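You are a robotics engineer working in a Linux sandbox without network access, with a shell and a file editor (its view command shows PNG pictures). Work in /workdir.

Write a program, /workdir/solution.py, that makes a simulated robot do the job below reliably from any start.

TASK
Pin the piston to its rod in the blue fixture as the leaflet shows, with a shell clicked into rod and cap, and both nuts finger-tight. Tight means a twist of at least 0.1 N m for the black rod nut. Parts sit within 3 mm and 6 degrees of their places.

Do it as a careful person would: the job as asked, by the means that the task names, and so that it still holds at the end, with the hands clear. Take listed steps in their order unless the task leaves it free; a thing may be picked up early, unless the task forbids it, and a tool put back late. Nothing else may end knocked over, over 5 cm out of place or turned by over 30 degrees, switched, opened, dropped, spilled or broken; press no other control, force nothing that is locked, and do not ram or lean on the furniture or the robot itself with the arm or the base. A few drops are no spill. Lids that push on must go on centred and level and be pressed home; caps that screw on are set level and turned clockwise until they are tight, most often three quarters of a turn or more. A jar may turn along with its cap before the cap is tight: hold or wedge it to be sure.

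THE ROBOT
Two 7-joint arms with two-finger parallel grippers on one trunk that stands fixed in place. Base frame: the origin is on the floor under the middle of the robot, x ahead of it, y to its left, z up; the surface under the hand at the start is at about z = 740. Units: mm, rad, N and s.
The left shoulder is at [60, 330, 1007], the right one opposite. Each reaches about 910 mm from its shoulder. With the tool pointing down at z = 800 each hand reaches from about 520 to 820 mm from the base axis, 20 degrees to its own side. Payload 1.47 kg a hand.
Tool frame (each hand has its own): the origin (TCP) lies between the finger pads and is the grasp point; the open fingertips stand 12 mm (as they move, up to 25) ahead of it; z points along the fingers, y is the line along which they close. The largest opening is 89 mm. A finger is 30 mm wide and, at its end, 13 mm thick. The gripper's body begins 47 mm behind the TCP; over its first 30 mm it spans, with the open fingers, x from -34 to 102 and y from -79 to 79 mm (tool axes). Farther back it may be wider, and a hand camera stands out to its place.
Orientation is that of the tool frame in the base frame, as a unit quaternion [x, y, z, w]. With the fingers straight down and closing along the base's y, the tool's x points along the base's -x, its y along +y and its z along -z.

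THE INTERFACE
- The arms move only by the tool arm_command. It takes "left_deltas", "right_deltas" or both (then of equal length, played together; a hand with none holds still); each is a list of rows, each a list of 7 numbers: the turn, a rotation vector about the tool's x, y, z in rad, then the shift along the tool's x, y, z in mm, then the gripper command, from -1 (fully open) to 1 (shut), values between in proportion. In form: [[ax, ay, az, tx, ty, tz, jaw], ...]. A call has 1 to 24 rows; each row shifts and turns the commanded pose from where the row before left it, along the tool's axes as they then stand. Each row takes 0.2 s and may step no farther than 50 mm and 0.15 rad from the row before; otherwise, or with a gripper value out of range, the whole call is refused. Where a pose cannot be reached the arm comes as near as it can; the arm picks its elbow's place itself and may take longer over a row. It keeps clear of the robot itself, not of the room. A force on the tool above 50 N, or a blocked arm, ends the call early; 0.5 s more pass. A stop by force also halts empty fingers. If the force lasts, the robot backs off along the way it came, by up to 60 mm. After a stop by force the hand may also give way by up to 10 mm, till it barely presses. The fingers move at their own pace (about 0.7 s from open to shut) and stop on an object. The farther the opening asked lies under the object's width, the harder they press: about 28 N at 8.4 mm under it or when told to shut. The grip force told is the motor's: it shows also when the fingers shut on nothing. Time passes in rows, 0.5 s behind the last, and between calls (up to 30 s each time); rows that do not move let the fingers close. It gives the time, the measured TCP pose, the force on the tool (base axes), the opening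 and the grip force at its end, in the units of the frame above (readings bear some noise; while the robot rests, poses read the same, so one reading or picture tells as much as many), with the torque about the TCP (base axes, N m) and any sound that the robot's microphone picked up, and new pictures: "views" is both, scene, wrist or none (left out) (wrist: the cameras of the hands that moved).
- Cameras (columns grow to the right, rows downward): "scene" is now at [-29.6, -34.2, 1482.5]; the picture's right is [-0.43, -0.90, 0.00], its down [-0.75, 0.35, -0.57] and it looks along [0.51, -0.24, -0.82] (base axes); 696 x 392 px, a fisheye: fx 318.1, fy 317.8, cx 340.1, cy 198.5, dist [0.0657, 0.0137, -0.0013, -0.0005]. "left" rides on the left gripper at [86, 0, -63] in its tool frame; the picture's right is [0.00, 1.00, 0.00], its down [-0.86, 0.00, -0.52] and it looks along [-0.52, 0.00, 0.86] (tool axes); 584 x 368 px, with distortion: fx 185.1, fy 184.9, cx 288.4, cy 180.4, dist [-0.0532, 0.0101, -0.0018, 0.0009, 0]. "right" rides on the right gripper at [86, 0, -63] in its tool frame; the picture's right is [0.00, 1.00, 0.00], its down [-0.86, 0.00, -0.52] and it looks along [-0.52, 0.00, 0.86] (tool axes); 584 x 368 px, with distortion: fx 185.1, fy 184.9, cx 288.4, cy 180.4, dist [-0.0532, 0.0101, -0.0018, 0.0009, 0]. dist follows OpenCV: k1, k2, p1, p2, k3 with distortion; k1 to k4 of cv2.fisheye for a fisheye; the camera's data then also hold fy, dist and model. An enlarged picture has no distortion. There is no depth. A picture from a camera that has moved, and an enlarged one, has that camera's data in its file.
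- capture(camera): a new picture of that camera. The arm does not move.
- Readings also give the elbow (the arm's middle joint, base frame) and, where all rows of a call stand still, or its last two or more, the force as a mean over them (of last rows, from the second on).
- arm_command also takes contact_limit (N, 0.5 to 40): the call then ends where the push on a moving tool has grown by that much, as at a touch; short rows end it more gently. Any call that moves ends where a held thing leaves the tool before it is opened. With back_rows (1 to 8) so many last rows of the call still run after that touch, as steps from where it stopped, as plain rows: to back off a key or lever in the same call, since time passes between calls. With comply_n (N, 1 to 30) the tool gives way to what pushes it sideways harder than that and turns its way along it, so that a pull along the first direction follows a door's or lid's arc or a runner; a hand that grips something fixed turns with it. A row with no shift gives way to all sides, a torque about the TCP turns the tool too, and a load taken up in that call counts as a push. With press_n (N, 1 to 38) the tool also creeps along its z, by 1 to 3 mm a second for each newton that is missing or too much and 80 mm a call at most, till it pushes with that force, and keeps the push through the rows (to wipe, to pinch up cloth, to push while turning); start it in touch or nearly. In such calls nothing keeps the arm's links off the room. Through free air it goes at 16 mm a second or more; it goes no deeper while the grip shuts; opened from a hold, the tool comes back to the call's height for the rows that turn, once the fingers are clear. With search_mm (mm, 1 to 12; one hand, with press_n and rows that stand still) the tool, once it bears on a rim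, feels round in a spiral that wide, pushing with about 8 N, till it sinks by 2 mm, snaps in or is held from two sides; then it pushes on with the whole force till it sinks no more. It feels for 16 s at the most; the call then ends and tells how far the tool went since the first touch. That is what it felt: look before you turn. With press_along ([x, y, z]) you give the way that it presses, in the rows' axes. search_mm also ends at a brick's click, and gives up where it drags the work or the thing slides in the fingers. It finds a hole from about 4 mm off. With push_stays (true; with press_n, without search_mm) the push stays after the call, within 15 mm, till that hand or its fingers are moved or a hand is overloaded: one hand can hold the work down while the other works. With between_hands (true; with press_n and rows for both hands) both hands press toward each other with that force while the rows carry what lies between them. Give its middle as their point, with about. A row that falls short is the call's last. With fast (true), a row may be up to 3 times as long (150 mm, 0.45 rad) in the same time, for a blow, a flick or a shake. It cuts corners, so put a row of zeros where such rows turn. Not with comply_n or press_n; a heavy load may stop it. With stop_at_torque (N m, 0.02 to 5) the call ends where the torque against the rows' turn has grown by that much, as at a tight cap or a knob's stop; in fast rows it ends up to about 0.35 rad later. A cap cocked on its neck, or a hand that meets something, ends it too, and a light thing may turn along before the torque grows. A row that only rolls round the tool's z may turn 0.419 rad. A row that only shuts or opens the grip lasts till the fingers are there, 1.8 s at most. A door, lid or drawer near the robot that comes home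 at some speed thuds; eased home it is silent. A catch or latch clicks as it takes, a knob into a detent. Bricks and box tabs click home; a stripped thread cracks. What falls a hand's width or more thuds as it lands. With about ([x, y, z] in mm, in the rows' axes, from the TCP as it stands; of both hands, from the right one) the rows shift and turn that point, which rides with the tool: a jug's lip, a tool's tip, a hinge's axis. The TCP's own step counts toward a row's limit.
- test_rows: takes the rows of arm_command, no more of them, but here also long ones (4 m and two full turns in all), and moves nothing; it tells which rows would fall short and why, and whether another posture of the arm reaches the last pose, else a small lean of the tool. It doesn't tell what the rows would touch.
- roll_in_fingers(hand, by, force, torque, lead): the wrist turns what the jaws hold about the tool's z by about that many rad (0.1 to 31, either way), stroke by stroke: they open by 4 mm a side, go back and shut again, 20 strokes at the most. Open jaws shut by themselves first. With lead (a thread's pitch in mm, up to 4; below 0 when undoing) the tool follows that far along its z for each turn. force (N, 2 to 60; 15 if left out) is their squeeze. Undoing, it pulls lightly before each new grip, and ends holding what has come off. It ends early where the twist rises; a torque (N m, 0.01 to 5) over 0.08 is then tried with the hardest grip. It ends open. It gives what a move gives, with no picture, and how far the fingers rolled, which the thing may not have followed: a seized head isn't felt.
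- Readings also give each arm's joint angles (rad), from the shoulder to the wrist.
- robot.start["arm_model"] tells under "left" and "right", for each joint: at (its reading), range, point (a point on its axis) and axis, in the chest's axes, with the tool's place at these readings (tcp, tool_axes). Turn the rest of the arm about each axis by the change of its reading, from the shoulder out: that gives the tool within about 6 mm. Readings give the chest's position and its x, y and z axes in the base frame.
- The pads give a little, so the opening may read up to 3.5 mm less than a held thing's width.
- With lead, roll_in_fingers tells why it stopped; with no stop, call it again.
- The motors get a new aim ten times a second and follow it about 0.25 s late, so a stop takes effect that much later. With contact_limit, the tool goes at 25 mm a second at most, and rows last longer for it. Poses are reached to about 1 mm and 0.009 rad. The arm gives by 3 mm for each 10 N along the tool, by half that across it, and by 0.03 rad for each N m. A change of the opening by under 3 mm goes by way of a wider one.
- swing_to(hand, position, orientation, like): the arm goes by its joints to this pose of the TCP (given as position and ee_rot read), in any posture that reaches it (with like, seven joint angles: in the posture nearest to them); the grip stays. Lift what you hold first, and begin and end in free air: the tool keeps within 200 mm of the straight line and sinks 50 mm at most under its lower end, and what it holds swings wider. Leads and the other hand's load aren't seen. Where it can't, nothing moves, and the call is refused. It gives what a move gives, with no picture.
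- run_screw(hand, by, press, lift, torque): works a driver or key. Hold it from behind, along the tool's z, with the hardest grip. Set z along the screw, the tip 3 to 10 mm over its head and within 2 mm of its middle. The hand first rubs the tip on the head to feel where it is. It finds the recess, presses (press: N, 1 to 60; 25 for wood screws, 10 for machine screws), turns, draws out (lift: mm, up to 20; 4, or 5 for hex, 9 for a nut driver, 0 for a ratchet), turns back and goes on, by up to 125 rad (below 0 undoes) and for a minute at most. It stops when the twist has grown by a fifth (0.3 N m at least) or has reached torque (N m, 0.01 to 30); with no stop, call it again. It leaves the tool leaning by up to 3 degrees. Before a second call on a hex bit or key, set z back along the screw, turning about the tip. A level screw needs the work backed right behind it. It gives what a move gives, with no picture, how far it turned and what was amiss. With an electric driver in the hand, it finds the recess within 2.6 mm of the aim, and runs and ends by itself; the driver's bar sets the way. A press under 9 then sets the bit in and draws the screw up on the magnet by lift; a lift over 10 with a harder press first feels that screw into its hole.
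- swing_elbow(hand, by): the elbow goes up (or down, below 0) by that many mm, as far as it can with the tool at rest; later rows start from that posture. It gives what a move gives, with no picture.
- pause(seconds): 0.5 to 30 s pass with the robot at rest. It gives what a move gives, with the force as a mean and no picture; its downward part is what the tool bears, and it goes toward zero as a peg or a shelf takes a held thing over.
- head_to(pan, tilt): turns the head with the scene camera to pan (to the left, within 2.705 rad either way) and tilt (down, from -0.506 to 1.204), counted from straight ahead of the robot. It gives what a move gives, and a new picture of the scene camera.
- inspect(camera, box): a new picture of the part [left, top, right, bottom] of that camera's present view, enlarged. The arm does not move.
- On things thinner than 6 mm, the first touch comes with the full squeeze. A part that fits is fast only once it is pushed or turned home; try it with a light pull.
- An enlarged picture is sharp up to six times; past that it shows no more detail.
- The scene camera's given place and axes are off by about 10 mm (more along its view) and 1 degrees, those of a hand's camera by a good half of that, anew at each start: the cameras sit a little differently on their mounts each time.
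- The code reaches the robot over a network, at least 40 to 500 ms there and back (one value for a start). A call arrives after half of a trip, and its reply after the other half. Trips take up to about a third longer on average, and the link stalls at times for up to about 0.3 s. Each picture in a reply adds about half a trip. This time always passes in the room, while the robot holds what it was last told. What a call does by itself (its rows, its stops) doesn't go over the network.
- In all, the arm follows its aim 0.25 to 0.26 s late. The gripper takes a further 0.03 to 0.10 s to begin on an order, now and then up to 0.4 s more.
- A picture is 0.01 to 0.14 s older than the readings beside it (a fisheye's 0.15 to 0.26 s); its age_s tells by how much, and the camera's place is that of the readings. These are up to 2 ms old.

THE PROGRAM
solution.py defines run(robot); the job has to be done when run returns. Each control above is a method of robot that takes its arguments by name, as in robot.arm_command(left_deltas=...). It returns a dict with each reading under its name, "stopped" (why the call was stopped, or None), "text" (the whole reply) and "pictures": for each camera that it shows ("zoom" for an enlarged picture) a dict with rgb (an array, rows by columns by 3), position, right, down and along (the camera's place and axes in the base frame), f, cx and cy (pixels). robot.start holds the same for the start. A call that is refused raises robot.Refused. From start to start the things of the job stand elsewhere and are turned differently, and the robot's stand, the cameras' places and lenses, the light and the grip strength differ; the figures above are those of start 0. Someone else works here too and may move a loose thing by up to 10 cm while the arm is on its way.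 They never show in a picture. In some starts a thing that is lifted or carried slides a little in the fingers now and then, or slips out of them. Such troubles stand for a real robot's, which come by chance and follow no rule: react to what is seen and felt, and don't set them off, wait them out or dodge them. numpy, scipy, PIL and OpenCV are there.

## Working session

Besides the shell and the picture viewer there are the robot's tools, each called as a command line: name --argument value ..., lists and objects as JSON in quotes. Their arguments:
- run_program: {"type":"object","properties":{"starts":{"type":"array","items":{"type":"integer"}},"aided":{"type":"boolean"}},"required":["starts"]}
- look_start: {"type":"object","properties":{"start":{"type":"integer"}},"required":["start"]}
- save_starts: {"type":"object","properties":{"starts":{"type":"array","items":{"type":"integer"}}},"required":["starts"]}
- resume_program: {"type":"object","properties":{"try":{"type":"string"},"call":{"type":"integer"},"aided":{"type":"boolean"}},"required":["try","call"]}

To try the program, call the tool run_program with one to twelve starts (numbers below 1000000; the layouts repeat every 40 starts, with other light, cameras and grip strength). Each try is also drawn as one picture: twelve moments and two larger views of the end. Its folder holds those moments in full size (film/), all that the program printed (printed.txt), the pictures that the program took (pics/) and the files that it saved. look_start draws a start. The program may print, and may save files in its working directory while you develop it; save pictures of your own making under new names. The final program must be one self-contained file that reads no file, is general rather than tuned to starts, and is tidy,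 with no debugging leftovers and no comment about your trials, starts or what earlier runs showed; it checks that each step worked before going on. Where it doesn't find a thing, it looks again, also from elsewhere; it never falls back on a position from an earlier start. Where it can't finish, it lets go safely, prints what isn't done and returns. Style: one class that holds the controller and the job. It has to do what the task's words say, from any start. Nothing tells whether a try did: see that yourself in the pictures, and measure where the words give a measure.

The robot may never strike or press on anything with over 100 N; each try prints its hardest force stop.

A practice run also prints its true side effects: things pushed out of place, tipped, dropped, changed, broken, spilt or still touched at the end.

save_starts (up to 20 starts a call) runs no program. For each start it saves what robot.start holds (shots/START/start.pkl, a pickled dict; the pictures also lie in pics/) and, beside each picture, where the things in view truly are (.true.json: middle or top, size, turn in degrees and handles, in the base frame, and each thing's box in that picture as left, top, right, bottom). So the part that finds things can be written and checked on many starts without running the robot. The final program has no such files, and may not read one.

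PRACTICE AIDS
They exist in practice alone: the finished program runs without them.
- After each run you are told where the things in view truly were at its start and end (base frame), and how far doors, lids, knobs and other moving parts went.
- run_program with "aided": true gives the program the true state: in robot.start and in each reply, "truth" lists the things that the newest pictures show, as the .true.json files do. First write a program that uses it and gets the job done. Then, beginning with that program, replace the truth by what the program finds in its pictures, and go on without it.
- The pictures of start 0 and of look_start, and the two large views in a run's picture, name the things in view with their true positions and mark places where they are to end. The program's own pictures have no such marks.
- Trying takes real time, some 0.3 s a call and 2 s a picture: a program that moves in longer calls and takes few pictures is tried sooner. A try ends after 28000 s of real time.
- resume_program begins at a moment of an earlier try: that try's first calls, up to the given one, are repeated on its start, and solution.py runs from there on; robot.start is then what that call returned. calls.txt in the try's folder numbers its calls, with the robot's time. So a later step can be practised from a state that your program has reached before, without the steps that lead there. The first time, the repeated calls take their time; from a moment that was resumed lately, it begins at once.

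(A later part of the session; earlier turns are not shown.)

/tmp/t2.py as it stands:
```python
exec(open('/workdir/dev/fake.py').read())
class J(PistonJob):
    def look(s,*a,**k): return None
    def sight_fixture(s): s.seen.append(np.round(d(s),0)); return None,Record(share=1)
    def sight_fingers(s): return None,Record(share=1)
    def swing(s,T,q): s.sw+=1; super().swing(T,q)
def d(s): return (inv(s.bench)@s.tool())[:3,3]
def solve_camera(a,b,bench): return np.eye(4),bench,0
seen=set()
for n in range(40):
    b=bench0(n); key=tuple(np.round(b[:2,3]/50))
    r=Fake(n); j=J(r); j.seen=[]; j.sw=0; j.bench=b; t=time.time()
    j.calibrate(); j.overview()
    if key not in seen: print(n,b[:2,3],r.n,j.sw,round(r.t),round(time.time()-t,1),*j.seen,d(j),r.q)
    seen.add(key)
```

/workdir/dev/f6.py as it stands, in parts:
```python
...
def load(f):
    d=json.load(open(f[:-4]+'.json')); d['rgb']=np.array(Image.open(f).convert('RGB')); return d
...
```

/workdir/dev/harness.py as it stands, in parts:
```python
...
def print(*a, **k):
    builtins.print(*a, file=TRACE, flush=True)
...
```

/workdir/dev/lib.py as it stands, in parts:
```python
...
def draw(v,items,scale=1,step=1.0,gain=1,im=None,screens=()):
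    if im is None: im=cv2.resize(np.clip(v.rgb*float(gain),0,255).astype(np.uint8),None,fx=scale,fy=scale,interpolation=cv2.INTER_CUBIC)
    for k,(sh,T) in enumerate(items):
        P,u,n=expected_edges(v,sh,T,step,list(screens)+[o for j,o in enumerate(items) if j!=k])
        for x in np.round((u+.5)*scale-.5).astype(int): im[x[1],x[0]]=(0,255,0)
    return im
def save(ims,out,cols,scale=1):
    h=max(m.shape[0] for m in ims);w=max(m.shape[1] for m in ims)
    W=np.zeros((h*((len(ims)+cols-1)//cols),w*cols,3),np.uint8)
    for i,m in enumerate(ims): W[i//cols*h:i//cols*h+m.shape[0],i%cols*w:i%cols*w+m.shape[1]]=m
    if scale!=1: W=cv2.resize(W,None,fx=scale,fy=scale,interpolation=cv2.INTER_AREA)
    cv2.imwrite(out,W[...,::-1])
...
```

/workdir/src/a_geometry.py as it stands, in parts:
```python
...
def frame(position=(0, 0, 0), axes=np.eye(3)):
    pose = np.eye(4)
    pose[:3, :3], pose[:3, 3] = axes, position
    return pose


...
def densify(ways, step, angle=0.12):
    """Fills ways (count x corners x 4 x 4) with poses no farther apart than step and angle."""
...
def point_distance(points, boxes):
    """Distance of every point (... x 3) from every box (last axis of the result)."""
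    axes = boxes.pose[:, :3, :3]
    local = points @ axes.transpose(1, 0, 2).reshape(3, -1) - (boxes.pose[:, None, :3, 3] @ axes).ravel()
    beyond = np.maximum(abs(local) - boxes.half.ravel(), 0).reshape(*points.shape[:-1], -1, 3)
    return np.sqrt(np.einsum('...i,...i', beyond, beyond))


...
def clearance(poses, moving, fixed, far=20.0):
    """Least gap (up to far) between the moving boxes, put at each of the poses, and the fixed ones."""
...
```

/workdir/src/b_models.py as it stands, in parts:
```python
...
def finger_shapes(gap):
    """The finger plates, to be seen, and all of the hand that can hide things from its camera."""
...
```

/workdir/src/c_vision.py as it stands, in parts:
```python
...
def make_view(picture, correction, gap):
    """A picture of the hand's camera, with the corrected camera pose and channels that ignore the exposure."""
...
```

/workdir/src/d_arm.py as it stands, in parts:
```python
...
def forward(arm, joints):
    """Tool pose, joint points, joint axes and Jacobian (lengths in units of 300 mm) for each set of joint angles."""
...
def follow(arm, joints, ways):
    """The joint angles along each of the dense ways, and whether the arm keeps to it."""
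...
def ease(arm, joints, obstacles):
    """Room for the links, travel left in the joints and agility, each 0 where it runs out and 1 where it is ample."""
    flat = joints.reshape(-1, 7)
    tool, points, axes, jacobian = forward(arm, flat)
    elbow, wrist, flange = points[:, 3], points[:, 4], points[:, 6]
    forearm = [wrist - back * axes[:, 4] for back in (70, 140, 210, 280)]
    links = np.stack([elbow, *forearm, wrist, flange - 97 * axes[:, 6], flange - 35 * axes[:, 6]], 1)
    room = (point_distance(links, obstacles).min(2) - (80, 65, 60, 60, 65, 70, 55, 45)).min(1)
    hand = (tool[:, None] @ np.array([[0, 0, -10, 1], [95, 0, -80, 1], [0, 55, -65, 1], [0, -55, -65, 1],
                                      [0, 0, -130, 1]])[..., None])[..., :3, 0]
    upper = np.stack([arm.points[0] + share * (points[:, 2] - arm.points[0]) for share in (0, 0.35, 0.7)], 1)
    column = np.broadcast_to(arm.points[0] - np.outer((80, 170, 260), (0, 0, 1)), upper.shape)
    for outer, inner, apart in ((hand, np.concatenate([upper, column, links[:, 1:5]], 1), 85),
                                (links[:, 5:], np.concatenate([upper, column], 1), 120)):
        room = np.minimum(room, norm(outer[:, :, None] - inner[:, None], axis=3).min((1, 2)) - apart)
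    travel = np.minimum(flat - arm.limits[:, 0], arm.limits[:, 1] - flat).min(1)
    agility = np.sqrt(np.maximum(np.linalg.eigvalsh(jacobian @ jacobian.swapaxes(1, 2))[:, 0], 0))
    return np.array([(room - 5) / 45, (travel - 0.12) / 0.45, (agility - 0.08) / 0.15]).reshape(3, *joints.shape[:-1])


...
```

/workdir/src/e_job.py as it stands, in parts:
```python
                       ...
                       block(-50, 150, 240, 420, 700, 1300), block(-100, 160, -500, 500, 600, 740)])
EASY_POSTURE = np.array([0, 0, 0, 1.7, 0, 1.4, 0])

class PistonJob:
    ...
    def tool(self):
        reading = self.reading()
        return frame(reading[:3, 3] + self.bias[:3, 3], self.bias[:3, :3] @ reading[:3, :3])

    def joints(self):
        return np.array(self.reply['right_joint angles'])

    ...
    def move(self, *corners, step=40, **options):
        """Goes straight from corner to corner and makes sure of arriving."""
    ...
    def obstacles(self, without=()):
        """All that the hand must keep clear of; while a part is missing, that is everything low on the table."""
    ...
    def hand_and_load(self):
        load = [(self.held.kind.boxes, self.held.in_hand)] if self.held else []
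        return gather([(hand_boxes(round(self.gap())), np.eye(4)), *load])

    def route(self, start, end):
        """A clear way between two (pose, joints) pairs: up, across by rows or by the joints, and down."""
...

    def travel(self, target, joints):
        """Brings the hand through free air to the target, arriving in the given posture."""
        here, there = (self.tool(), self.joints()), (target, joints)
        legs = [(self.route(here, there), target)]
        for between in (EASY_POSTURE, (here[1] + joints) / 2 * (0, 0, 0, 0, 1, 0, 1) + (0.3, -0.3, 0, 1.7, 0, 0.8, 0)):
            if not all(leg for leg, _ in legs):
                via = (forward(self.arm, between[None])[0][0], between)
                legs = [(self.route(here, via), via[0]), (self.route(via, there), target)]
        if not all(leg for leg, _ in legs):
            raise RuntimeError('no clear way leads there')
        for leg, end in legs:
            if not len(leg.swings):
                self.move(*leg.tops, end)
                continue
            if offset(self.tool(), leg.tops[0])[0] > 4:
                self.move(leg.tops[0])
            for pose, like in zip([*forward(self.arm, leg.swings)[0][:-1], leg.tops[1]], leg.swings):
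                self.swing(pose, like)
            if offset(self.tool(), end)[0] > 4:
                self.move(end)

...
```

View /tmp/m1.png

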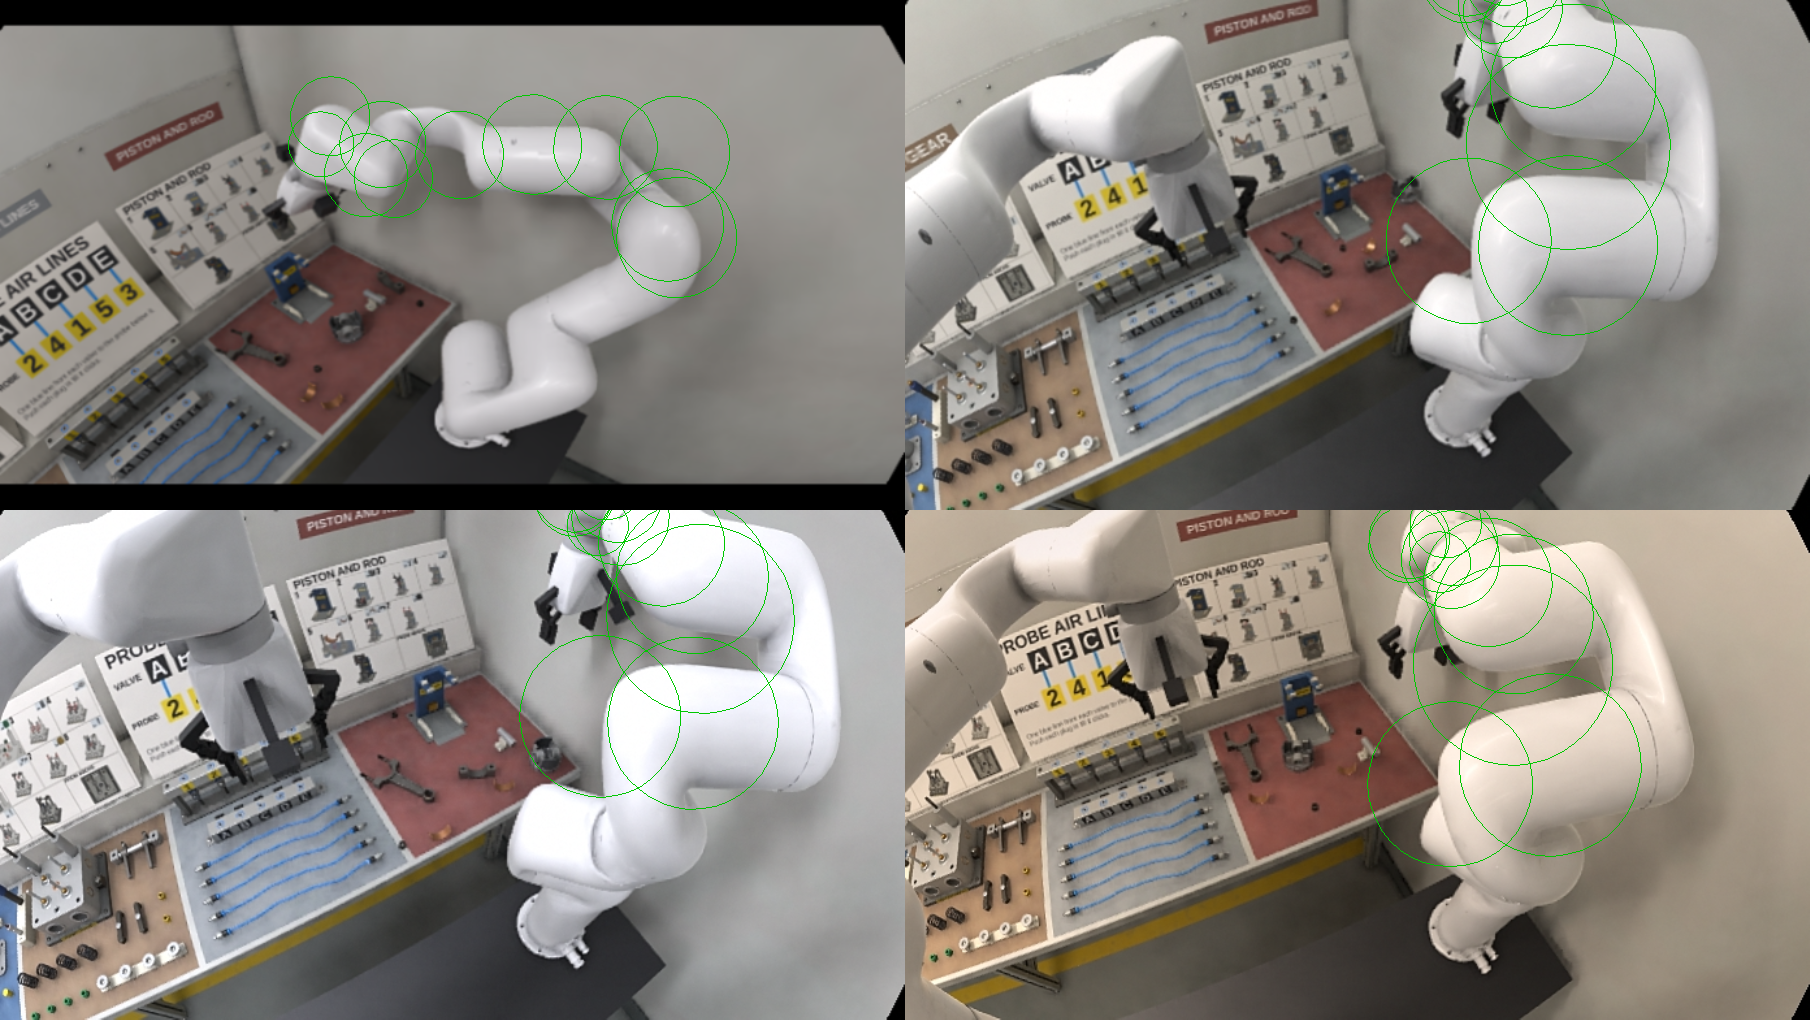

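```bash
cd /workdir && python3 - <<'E'
s=open('src/d_arm.py').read()
a=s.index("    elbow, wrist, flange = points[:, 3]"); b=s.index("    hand = (tool")
s=s[:a]+'''    elbow, wrist, flange = points[:, 3], points[:, 4], points[:, 6]
    forearm, aside = [wrist - back * axes[:, 4] for back in (80, 160, 240)], -70 * axes[:, 3]
    links = np.stack([elbow, elbow + aside, (elbow + forearm[2]) / 2 + aside, forearm[2] + aside, *forearm,
                      wrist - 40 * axes[:, 5], wrist + 25 * axes[:, 5], flange - 95 * axes[:, 6],
                      flange - 30 * axes[:, 6]], 1)
    room = (point_distance(links, obstacles).min(2) - (60, 62, 62, 62, 65, 55, 55, 50, 55, 55, 45)).min(1)
'''+s[b:]
s=s.replace("links[:, 1:5]], 1), 85)","links[:, 3:7]], 1), 85)").replace("(links[:, 5:], np.concatenate([upper, column], 1), 120)","(links[:, 7:], np.concatenate([upper, column], 1), 115)")
s=s.replace("(room - 5) / 45","(room - 5) / 55")
open('src/d_arm.py','w').write(s)
s=open('src/e_job.py').read()
s=s.replace('''    def travel(self, target, joints):
        """Brings the hand through free air to the target, arriving in the given posture."""
        here, there = (self.tool(), self.joints()), (target, joints)
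        legs = [(self.route(here, there), target)]
        for between in (EASY_POSTURE, (here[1] + joints) / 2 * (0, 0, 0, 0, 1, 0, 1) + (0.3, -0.3, 0, 1.7, 0, 0.8, 0)):
            if not all(leg for leg, _ in legs):
                via = (forward(self.arm, between[None])[0][0], between)
                legs = [(self.route(here, via), via[0]), (self.route(via, there), target)]
        if not all(leg for leg, _ in legs):
            raise RuntimeError('no clear way leads there')
        for leg, end in legs:
''','''    def legs(self, target, joints):
        """The routes that lead to the target, directly or by way of a high posture."""
        here, there = (self.tool(), self.joints()), (target, joints)
        direct = self.route(here, there)
        if direct:
            return [(direct, target)]
        wrist = (here[1] + joints) / 2 * (0, 0, 0, 0, 1, 0, 1)
        for between in (EASY_POSTURE, EASY_POSTURE + wrist, EASY_POSTURE * (1, 1, 1, 1, 1, 0, 1) + wrist):
            via = (forward(self.arm, between[None])[0][0], between)
            first = self.route(here, via)
            second = first and self.route(via, there)
            if second:
                return [(first, via[0]), (second, target)]
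        return None

    def withdraw(self, distance=60):
        """Backs away from what is near, the way that gains most room."""
        here, fixed = self.tool(), self.obstacles()
        directions = [-here[:3, Z], (0, 0, 1), (0, 1, 0), (-1, 0, 0), (0, -1, 0), (-0.7, 0, 0.7), (0, 0.7, 0.7)]
        ways = densify(np.array([[here, frame(distance * np.array(d)) @ here] for d in directions]), 5)
        track, kept = follow(self.arm, np.tile(self.joints(), (len(ways), 1)), ways)
        room = clearance(ways, self.hand_and_load(), fixed)
        merit = room.mean(1) + 3 * room.min(1) + 10 * np.minimum(ease(self.arm, track, fixed).min(0), 0.5).mean(1)
        self.move(ways[np.argmax(merit - 1e3 * ~kept), -1], step=15)

    def travel(self, target, joints):
        """Brings the hand through free air to the target, arriving in the given posture."""
        legs = self.legs(target, joints)
        if not legs:
            self.withdraw()
            legs = self.legs(target, joints)
        if not legs:
            raise RuntimeError('no clear way leads there')
        for leg, end in legs:
''')
s=s.replace("EASY_POSTURE = np.array([0, 0, 0, 1.7, 0, 1.4, 0])","EASY_POSTURE = np.array([0.3, -0.3, 0, 1.9, 0, 1.4, 0])")
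open('src/e_job.py','w').write(s)
E
python3 /tmp/t2.py
cat >> dev/lib.py <<'E'
def load_run(d):
    """views of a run, in order, with .log entry"""
    L=pickle.load(open(d+'/log.pkl','rb')); files=sorted(f for f in glob.glob(d+'/pics/*.png') if not f.split('/')[-1].startswith('000'))
    assert len(files)==len(L),(len(files),len(L))
    out=[]
    for f,l in zip(files,L):
        v=make_view(dict(l['pic'],rgb=cv2.imread(f)[...,::-1].copy()),l['correction'],l['gap']); v.log=l; v.tag=l['tag']; v.file=f; out.append(v)
    return out
E
cat > /tmp/t4.py <<'E'
exec(open('/workdir/dev/lib.py').read())
ims=[]
for d in ['runs/008_start0','runs/008_start20']:
    for v in load_run(d):
        if v.tag=='fingers':
            sh=finger_shapes(v.gap); ims.append(draw(v,[(sh.plates,v.tool)],scale=1,gain=3,step=.7,screens=[(sh.links,v.tool)])); print(v.gap,v.f)
save(ims,'/tmp/m1.png',2,1.5)
E
python3 /tmp/t4.py
```

```text
0 [ 548.5 -270.5] 10 6 27 1.5 [-51.  -0. 229.] [-39.  68. 217.] [  0.  -6. 237.] [  3.   5. 237.] [ 35.  -0. 233.] [-130.98   30.    348.96] [-0.37 -0.68  0.47  2.29  0.3   1.22 -0.02]
2 [ 598.5 -320.5] 10 3 29 1.3 [-90.  -0. 266.] [-39.  68. 217.] [ -0.  -6. 237.] [  3.   5. 237.] [ 35.  -0. 233.] [-130.98   30.    348.96] [ 0.13 -0.44 -0.01  2.2  -0.04  1.13  0.13]
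6 [ 648.5 -270.5] 11 6 30 1.2 [-90.   0. 266.] [-39.  68. 217.] [  0.  -6. 237.] [  3.   5. 237.] [ 35.  -0. 233.] [-130.98   30.    348.96] [-0.55 -0.32  0.66  2.03  0.19  1.12  0.05]
9 [ 648.5 -320.5] 11 4 29 1.2 [-90.   0. 266.] [-39.  68. 217.] [  0.  -6. 237.] [  3.   5. 237.] [ 35.  -0. 233.] [-130.98   30.    348.96] [ 0.22 -0.28 -0.11  2.05 -0.07  1.1   0.14]
10 [ 698.5 -271.5] 13 7 33 1.7 [-90.   0. 266.] [-39.  68. 217.] [  0.  -6. 237.] [  3.   5. 237.] [ 35.  -0. 233.] [-130.98   30.    348.96] [-0.72 -0.13  0.86  1.86  0.07  1.11  0.12]
11 [ 648.5 -371.5] 11 5 30 0.7 [-90.   0. 266.] [-39.  68. 217.] [  0.  -6. 237.] [  3.   5. 237.] [ 35.   0. 233.] [-130.98   30.    348.96] [ 0.11 -0.28 -0.12  2.06 -0.04  1.1   0.  ]
14 [ 598.5 -421.5] 10 5 28 0.7 [-78.   0. 217.] [-39.  68. 217.] [  0.  -6. 237.] [  3.   5. 237.] [ 35.   0. 233.] [-130.98   30.    348.96] [-0.16 -0.43 -0.01  2.19  0.04  1.13 -0.18]
22 [ 598.5 -271.5] 13 7 34 0.9 [-90.   0. 266.] [-39.  68. 217.] [  0.  -6. 237.] [  3.   5. 237.] [ 35.  -0. 233.] [-130.98   30.    348.96] [-0.41 -0.49  0.52  2.17  0.23  1.15  0.02]
32 [ 548.5 -371.5] 12 7 32 1.1 [-90.   0. 266.] [-39.  68. 217.] [  0.  -6. 237.] [  3.   5. 237.] [ 35.   0. 233.] [-130.98   30.    348.96] [-0.05 -0.63  0.01  2.33  0.02  1.18 -0.05]
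88.8 334.8
29.6 589.1
88.9 303.6
29.7 561.0
```

View /tmp/m1.png

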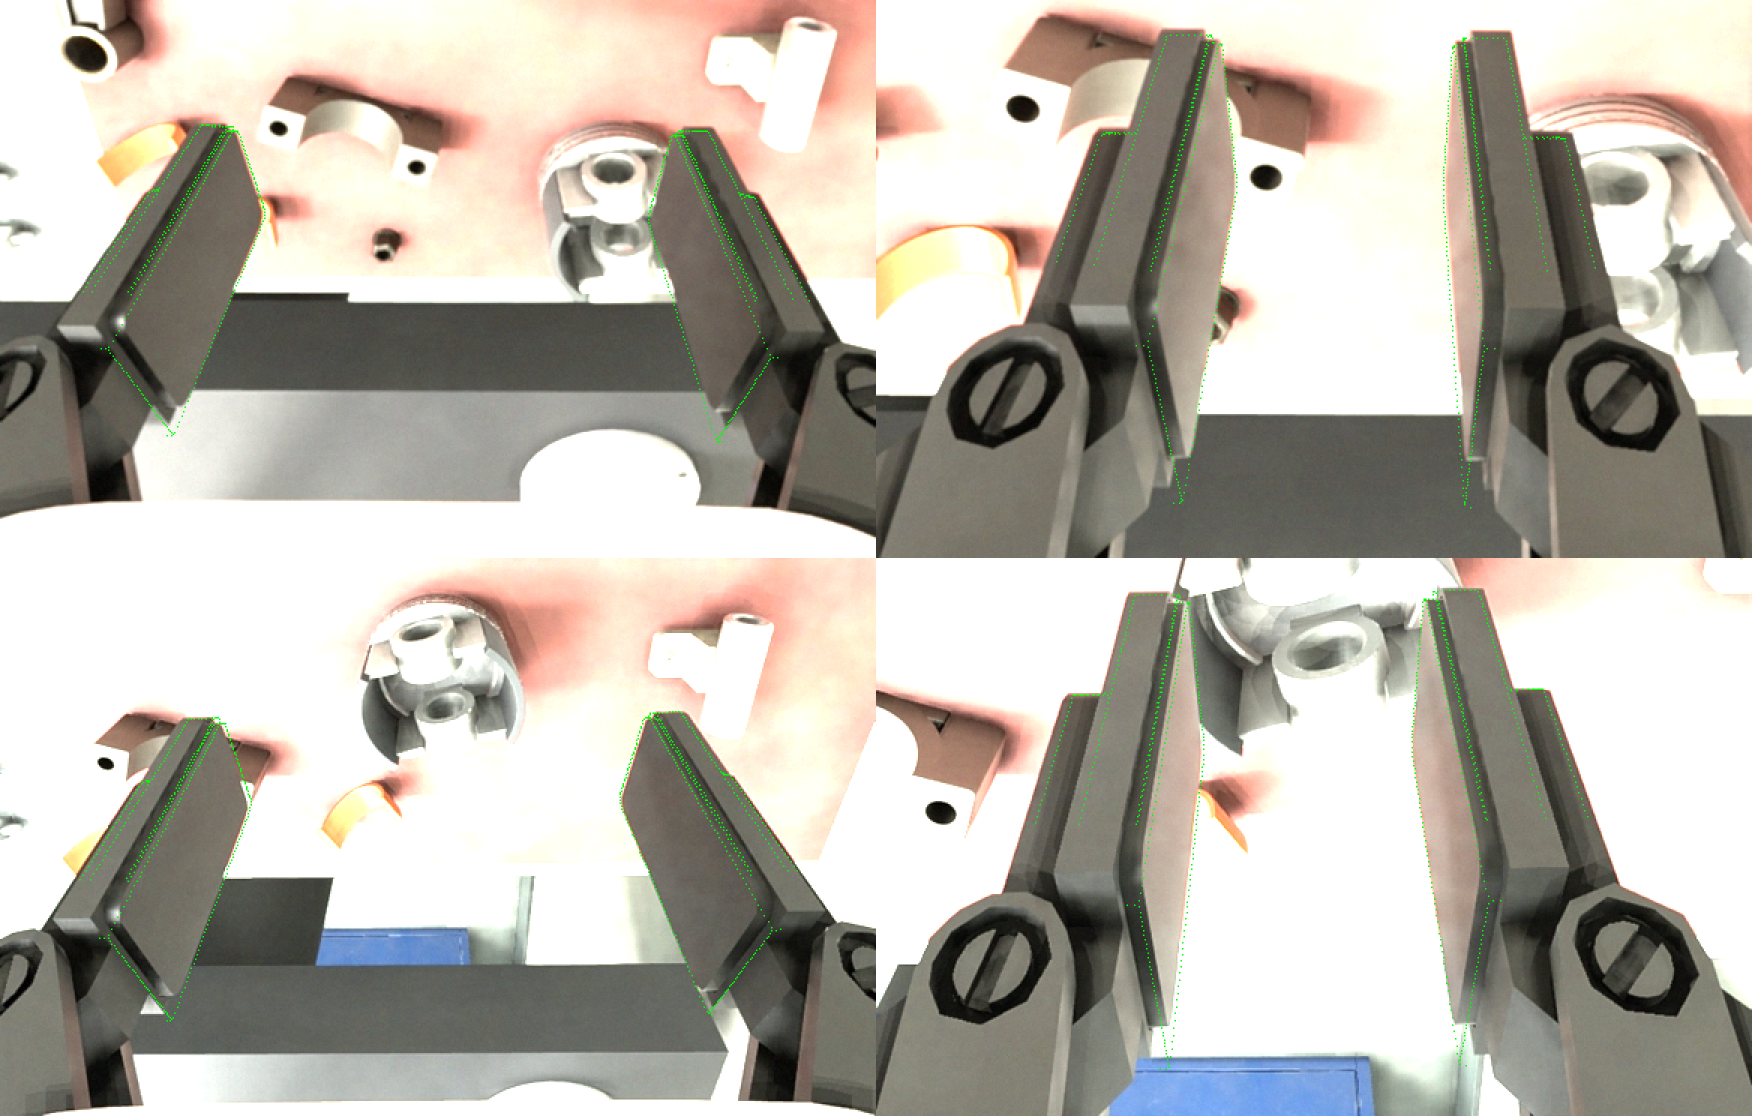

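```bash
cd /workdir && wc -l src/*.py dev/*.py && cat src/a_geometry.py
```

```text
  226 src/a_geometry.py
  189 src/b_models.py
  182 src/c_vision.py
  116 src/d_arm.py
  296 src/e_job.py
   25 dev/armview.py
   60 dev/base.py
    8 dev/build.py
   61 dev/dimfit.py
   17 dev/e1.py
   27 dev/e2.py
   34 dev/e3.py
   50 dev/e4.py
    8 dev/f1.py
   19 dev/f2.py
   17 dev/f3.py
   21 dev/f4.py
   21 dev/f5.py
   30 dev/f6.py
   29 dev/f7.py
   19 dev/fake.py
  120 dev/geo.py
   43 dev/harness.py
   15 dev/k1.py
   18 dev/k2.py
   32 dev/kin.py
   32 dev/lib.py
   61 dev/models.py
   13 dev/mont.py
   16 dev/t_collect.py
   32 dev/tri.py
    4 dev/v4.py
 1841 total
"""Pins the piston to its rod in the blue fixture, clicks in both shells, fits the cap and tightens the nuts.

The right arm does the work. Its camera is calibrated on the fixture and on its own fingers, parts are located by
fitting the edges of their models to enlarged pictures, and every grip and way is checked against a box model of
the bench. Poses are 4 x 4 matrices; lengths are in mm.
"""
from functools import lru_cache
from types import SimpleNamespace as Record

import cv2
import numpy as np
from numpy.linalg import inv, norm
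from scipy.spatial.transform import Rotation

X, Y, Z = 0, 1, 2


# ---------------------------------------------------------------- poses

def frame(position=(0, 0, 0), axes=np.eye(3)):
    pose = np.eye(4)
    pose[:3, :3], pose[:3, 3] = axes, position
    return pose


def shift(x=0, y=0, z=0):
    return frame((x, y, z))


def twist(step):
    return frame(step[:3], Rotation.from_rotvec(step[3:]).as_matrix())


def untwist(pose):
    return np.r_[pose[:3, 3], Rotation.from_matrix(pose[:3, :3]).as_rotvec()]


def turn(axis, degrees):
    return twist(np.eye(6)[3 + axis] * np.radians(degrees))


def apply(pose, points):
    return np.asarray(points, float) @ pose[:3, :3].T + pose[:3, 3]


def offset(a, b):
    """Distance in mm and angle in degrees between two poses."""
    step = untwist(inv(a) @ b)
    return norm(step[:3]), np.degrees(norm(step[3:]))


def hand_axes(azimuth, tilt):
    """Tool pointing down with its camera toward the azimuth, then tilted to point that way."""
    return turn(Z, azimuth) @ turn(Y, -tilt) @ turn(X, 180)


def densify(ways, step, angle=0.12):
    """Fills ways (count x corners x 4 x 4) with poses no farther apart than step and angle."""
    poses = [ways[:, 0]]
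    for a, b in zip(ways.swapaxes(0, 1)[:-1], ways.swapaxes(0, 1)[1:]):
        slide = b[:, :3, 3] - a[:, :3, 3]
        spin = Rotation.from_matrix(a[:, :3, :3].swapaxes(1, 2) @ b[:, :3, :3]).as_rotvec()
        count = int(max(norm(slide, axis=1).max() / step, norm(spin, axis=1).max() / angle)) + 1
        for share in np.arange(1, count + 1) / count:
            pose = a.copy()
            pose[:, :3, :3] = a[:, :3, :3] @ Rotation.from_rotvec(share * spin).as_matrix()
            pose[:, :3, 3] += share * slide
            poses.append(pose)
    return np.stack(poses, 1)


# ---------------------------------------------------------------- boxes, for keeping clear of things

def block(x0, x1, y0, y1, z0, z1, pose=np.eye(4), margin=0):
    low, high = np.array([x0, y0, z0], float), np.array([x1, y1, z1], float)
    return pose @ frame((low + high) / 2), abs(high - low) / 2 + margin


def block_pair(x0, x1, y0, y1, z0, z1, margin=0):
    return [block(x0, x1, side * y0, side * y1, z0, z1, margin=margin) for side in (1, -1)]


def blocks(items):
    return Record(pose=np.array([pose for pose, _ in items]), half=np.array([half for _, half in items]))


def gather(placed):
    """One set of boxes from (boxes, pose) pairs."""
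    return Record(pose=np.concatenate([pose @ boxes.pose for boxes, pose in placed]),
                  half=np.concatenate([boxes.half for boxes, _ in placed]))


def point_distance(points, boxes):
    """Distance of every point (... x 3) from every box (last axis of the result)."""
    axes = boxes.pose[:, :3, :3]
    local = points @ axes.transpose(1, 0, 2).reshape(3, -1) - (boxes.pose[:, None, :3, 3] @ axes).ravel()
    beyond = np.maximum(abs(local) - boxes.half.ravel(), 0).reshape(*points.shape[:-1], -1, 3)
    return np.sqrt(np.einsum('...i,...i', beyond, beyond))


def separation(pose_a, half_a, pose_b, half_b):
    """Widest gap between paired boxes along any separating axis; negative where they overlap."""
    axes_a = pose_a[:, :3, :3].swapaxes(1, 2)
    rotation = axes_a @ pose_b[:, :3, :3]
    centre = (axes_a @ (pose_b[:, :3, 3] - pose_a[:, :3, 3])[..., None])
    own, other = np.broadcast_to(np.eye(3), rotation.shape), rotation.swapaxes(1, 2)
    axes = np.concatenate([own, other, np.cross(own[:, :, None], other[:, None]).reshape(-1, 9, 3)], 1)
    length = norm(axes, axis=2)
    gaps = (abs(axes @ centre) - abs(axes) @ half_a[..., None] - abs(axes @ rotation) @ half_b[..., None])[..., 0]
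    return np.where(length > 1e-3, gaps / np.maximum(length, 1e-3), -np.inf).max(1)


def clearance(poses, moving, fixed, far=20.0):
    """Least gap (up to far) between the moving boxes, put at each of the poses, and the fixed ones."""
    flat = poses.reshape(-1, 4, 4)
    least = np.full(len(flat), far)
    for first in range(0, len(flat), 500):
        placed = flat[first:first + 500, None] @ moving.pose
        reach = norm(moving.half, axis=1)[:, None] + far
        which, a, b = np.nonzero(point_distance(placed[..., :3, 3], fixed) < reach)
        gaps = separation(placed[which, a], moving.half[a], fixed.pose[b], fixed.half[b])
        np.minimum.at(least, first + which, gaps)
    return least.reshape(poses.shape[:-2])


# ---------------------------------------------------------------- meshes, for finding things in pictures

def loft(rings, closed=False):
    """Skin over equally long rings of points; open ends get lids."""
    rings = np.asarray(rings, float)
    count, size = rings.shape[:2]
    faces = []
    for i in range(count if closed else count - 1):
        for j in range(size):
            a, b = i * size + j, i * size + (j + 1) % size
            c, d = (i + 1) % count * size + (j + 1) % size, (i + 1) % count * size + j
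            faces += [(a, b, c), (a, c, d)]
    if not closed:
        last = (count - 1) * size
        for j in range(1, size - 1):
            faces += [(0, j + 1, j), (last, last + j, last + j + 1)]
    points, faces = rings.reshape(-1, 3), np.array(faces)
    return points, faces if np.linalg.det(points[faces]).sum() > 0 else faces[:, ::-1]


def prism(outline, axis, low, high):
    return loft([np.insert(np.array(outline, float), axis, level, axis=1) for level in (low, high)])


def cuboid(x0, x1, y0, y1, z0, z1):
    return prism([(x0, y0), (x1, y0), (x1, y1), (x0, y1)], Z, z0, z1)


def lathe(profile, axis, centre=(0, 0), arc=None, count=24):
    """A closed (radius, height) profile turned about an axis."""
    radius, height = np.array(profile, float).T
    angles = np.linspace(*np.radians(arc), count + 1) if arc else np.arange(count) * 2 * np.pi / count
    return loft([np.insert(np.outer(radius, (np.cos(a), np.sin(a))) + centre, axis, height, axis=1)
                 for a in angles], closed=not arc)


def tube(inner, outer, low, high, axis, centre=(0, 0), arc=None, count=24):
    return lathe([(inner, low), (outer, low), (outer, high), (inner, high)], axis, centre, arc, count)


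def post(profile, centre=(0, 0), count=16):
    """An upright solid with the given (radius, height) sections."""
    angles = np.arange(count) * 2 * np.pi / count
    circle = np.c_[np.cos(angles), np.sin(angles)]
    return loft([np.insert(radius * circle + centre, Z, height, axis=1) for radius, height in profile])


def band(pairs, half_width):
    """A solid between pairs of (y, z) points, reaching half_width to both sides along x."""
    return loft([[(-half_width, *a), (half_width, *a), (half_width, *b), (-half_width, *b)] for a, b in pairs])


def mirrored(pieces, axis):
    flip = np.where(np.arange(3) == axis, -1.0, 1.0)
    return pieces + [(points * flip, faces[:, ::-1]) for points, faces in pieces]


def mesh(pieces):
    """Joins pieces and lists their edges, each with the two faces that meet in it."""
    starts = np.cumsum([0] + [len(points) for points, _ in pieces])
    points = np.concatenate([points for points, _ in pieces])
    faces = np.concatenate([faces + start for (_, faces), start in zip(pieces, starts)])
    normals = np.cross(points[faces[:, 1]] - points[faces[:, 0]], points[faces[:, 2]] - points[faces[:, 0]])
    normals /= np.maximum(norm(normals, axis=1), 1e-9)[:, None]
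    sides = np.concatenate([faces[:, [0, 1]], faces[:, [1, 2]], faces[:, [2, 0]]])
    order = np.argsort(sides.min(1) * len(points) + sides.max(1), kind='stable')
    edges, meeting = sides[order][::2], (order % len(faces)).reshape(-1, 2)
    bend = (normals[meeting[:, 0]] * normals[meeting[:, 1]]).sum(1)
    keep = bend < 0.9999
    return Record(points=points, faces=faces, normals=normals, edges=edges[keep], meeting=meeting[keep],
                  sharp=bend[keep] < 0.8, level=(normals * points[faces[:, 0]]).sum(1))


def hidden(shape, eye, points):
    """Which of the points the shape hides from the eye."""
    corners = shape.points[shape.faces[shape.normals @ eye > shape.level + 1e-3]] - eye
    sides = np.cross(corners[:, [1, 2, 0]], corners[:, [2, 0, 1]])
    sides /= np.minimum((sides[:, 0] * corners[:, 0]).sum(1), -1e-6)[:, None, None]
    rays = (points - eye).T.astype(np.float32)
    a, b, c = (sides[:, i].astype(np.float32) @ rays for i in range(3))
    return ((np.minimum(np.minimum(a, b), c) > 0) & (a + b + c > 1 + 0.4 / norm(rays, axis=0))).any(0)


def outline(shape, pose, eye, step, screens=()):
    """Points and directions along the edges that the eye sees past the screens, which are (shape, pose) pairs."""
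    local_eye = apply(inv(pose), eye)
    first, second = (shape.normals @ local_eye > shape.level)[shape.meeting].T
    edges = shape.edges[(first != second) | (shape.sharp & first)]
    start = shape.points[edges[:, 0]]
    span = shape.points[edges[:, 1]] - start
    length = norm(span, axis=1)
    count = (length / step + np.arange(len(edges)) * 0.618 % 1).astype(int)
    which = np.repeat(np.arange(len(edges)), count)
    share = (np.arange(len(which)) - (np.cumsum(count) - count)[which] + 0.5) / count[which]
    points = apply(pose, start[which] + share[:, None] * span[which])
    directions = span[which] / length[which, None] @ pose[:3, :3].T
    for screen, place in [(shape, pose), *screens]:
        back = inv(place)
        seen = ~hidden(screen, apply(back, eye), apply(back, points))
        points, directions = points[seen], directions[seen]
    return points, directions
```

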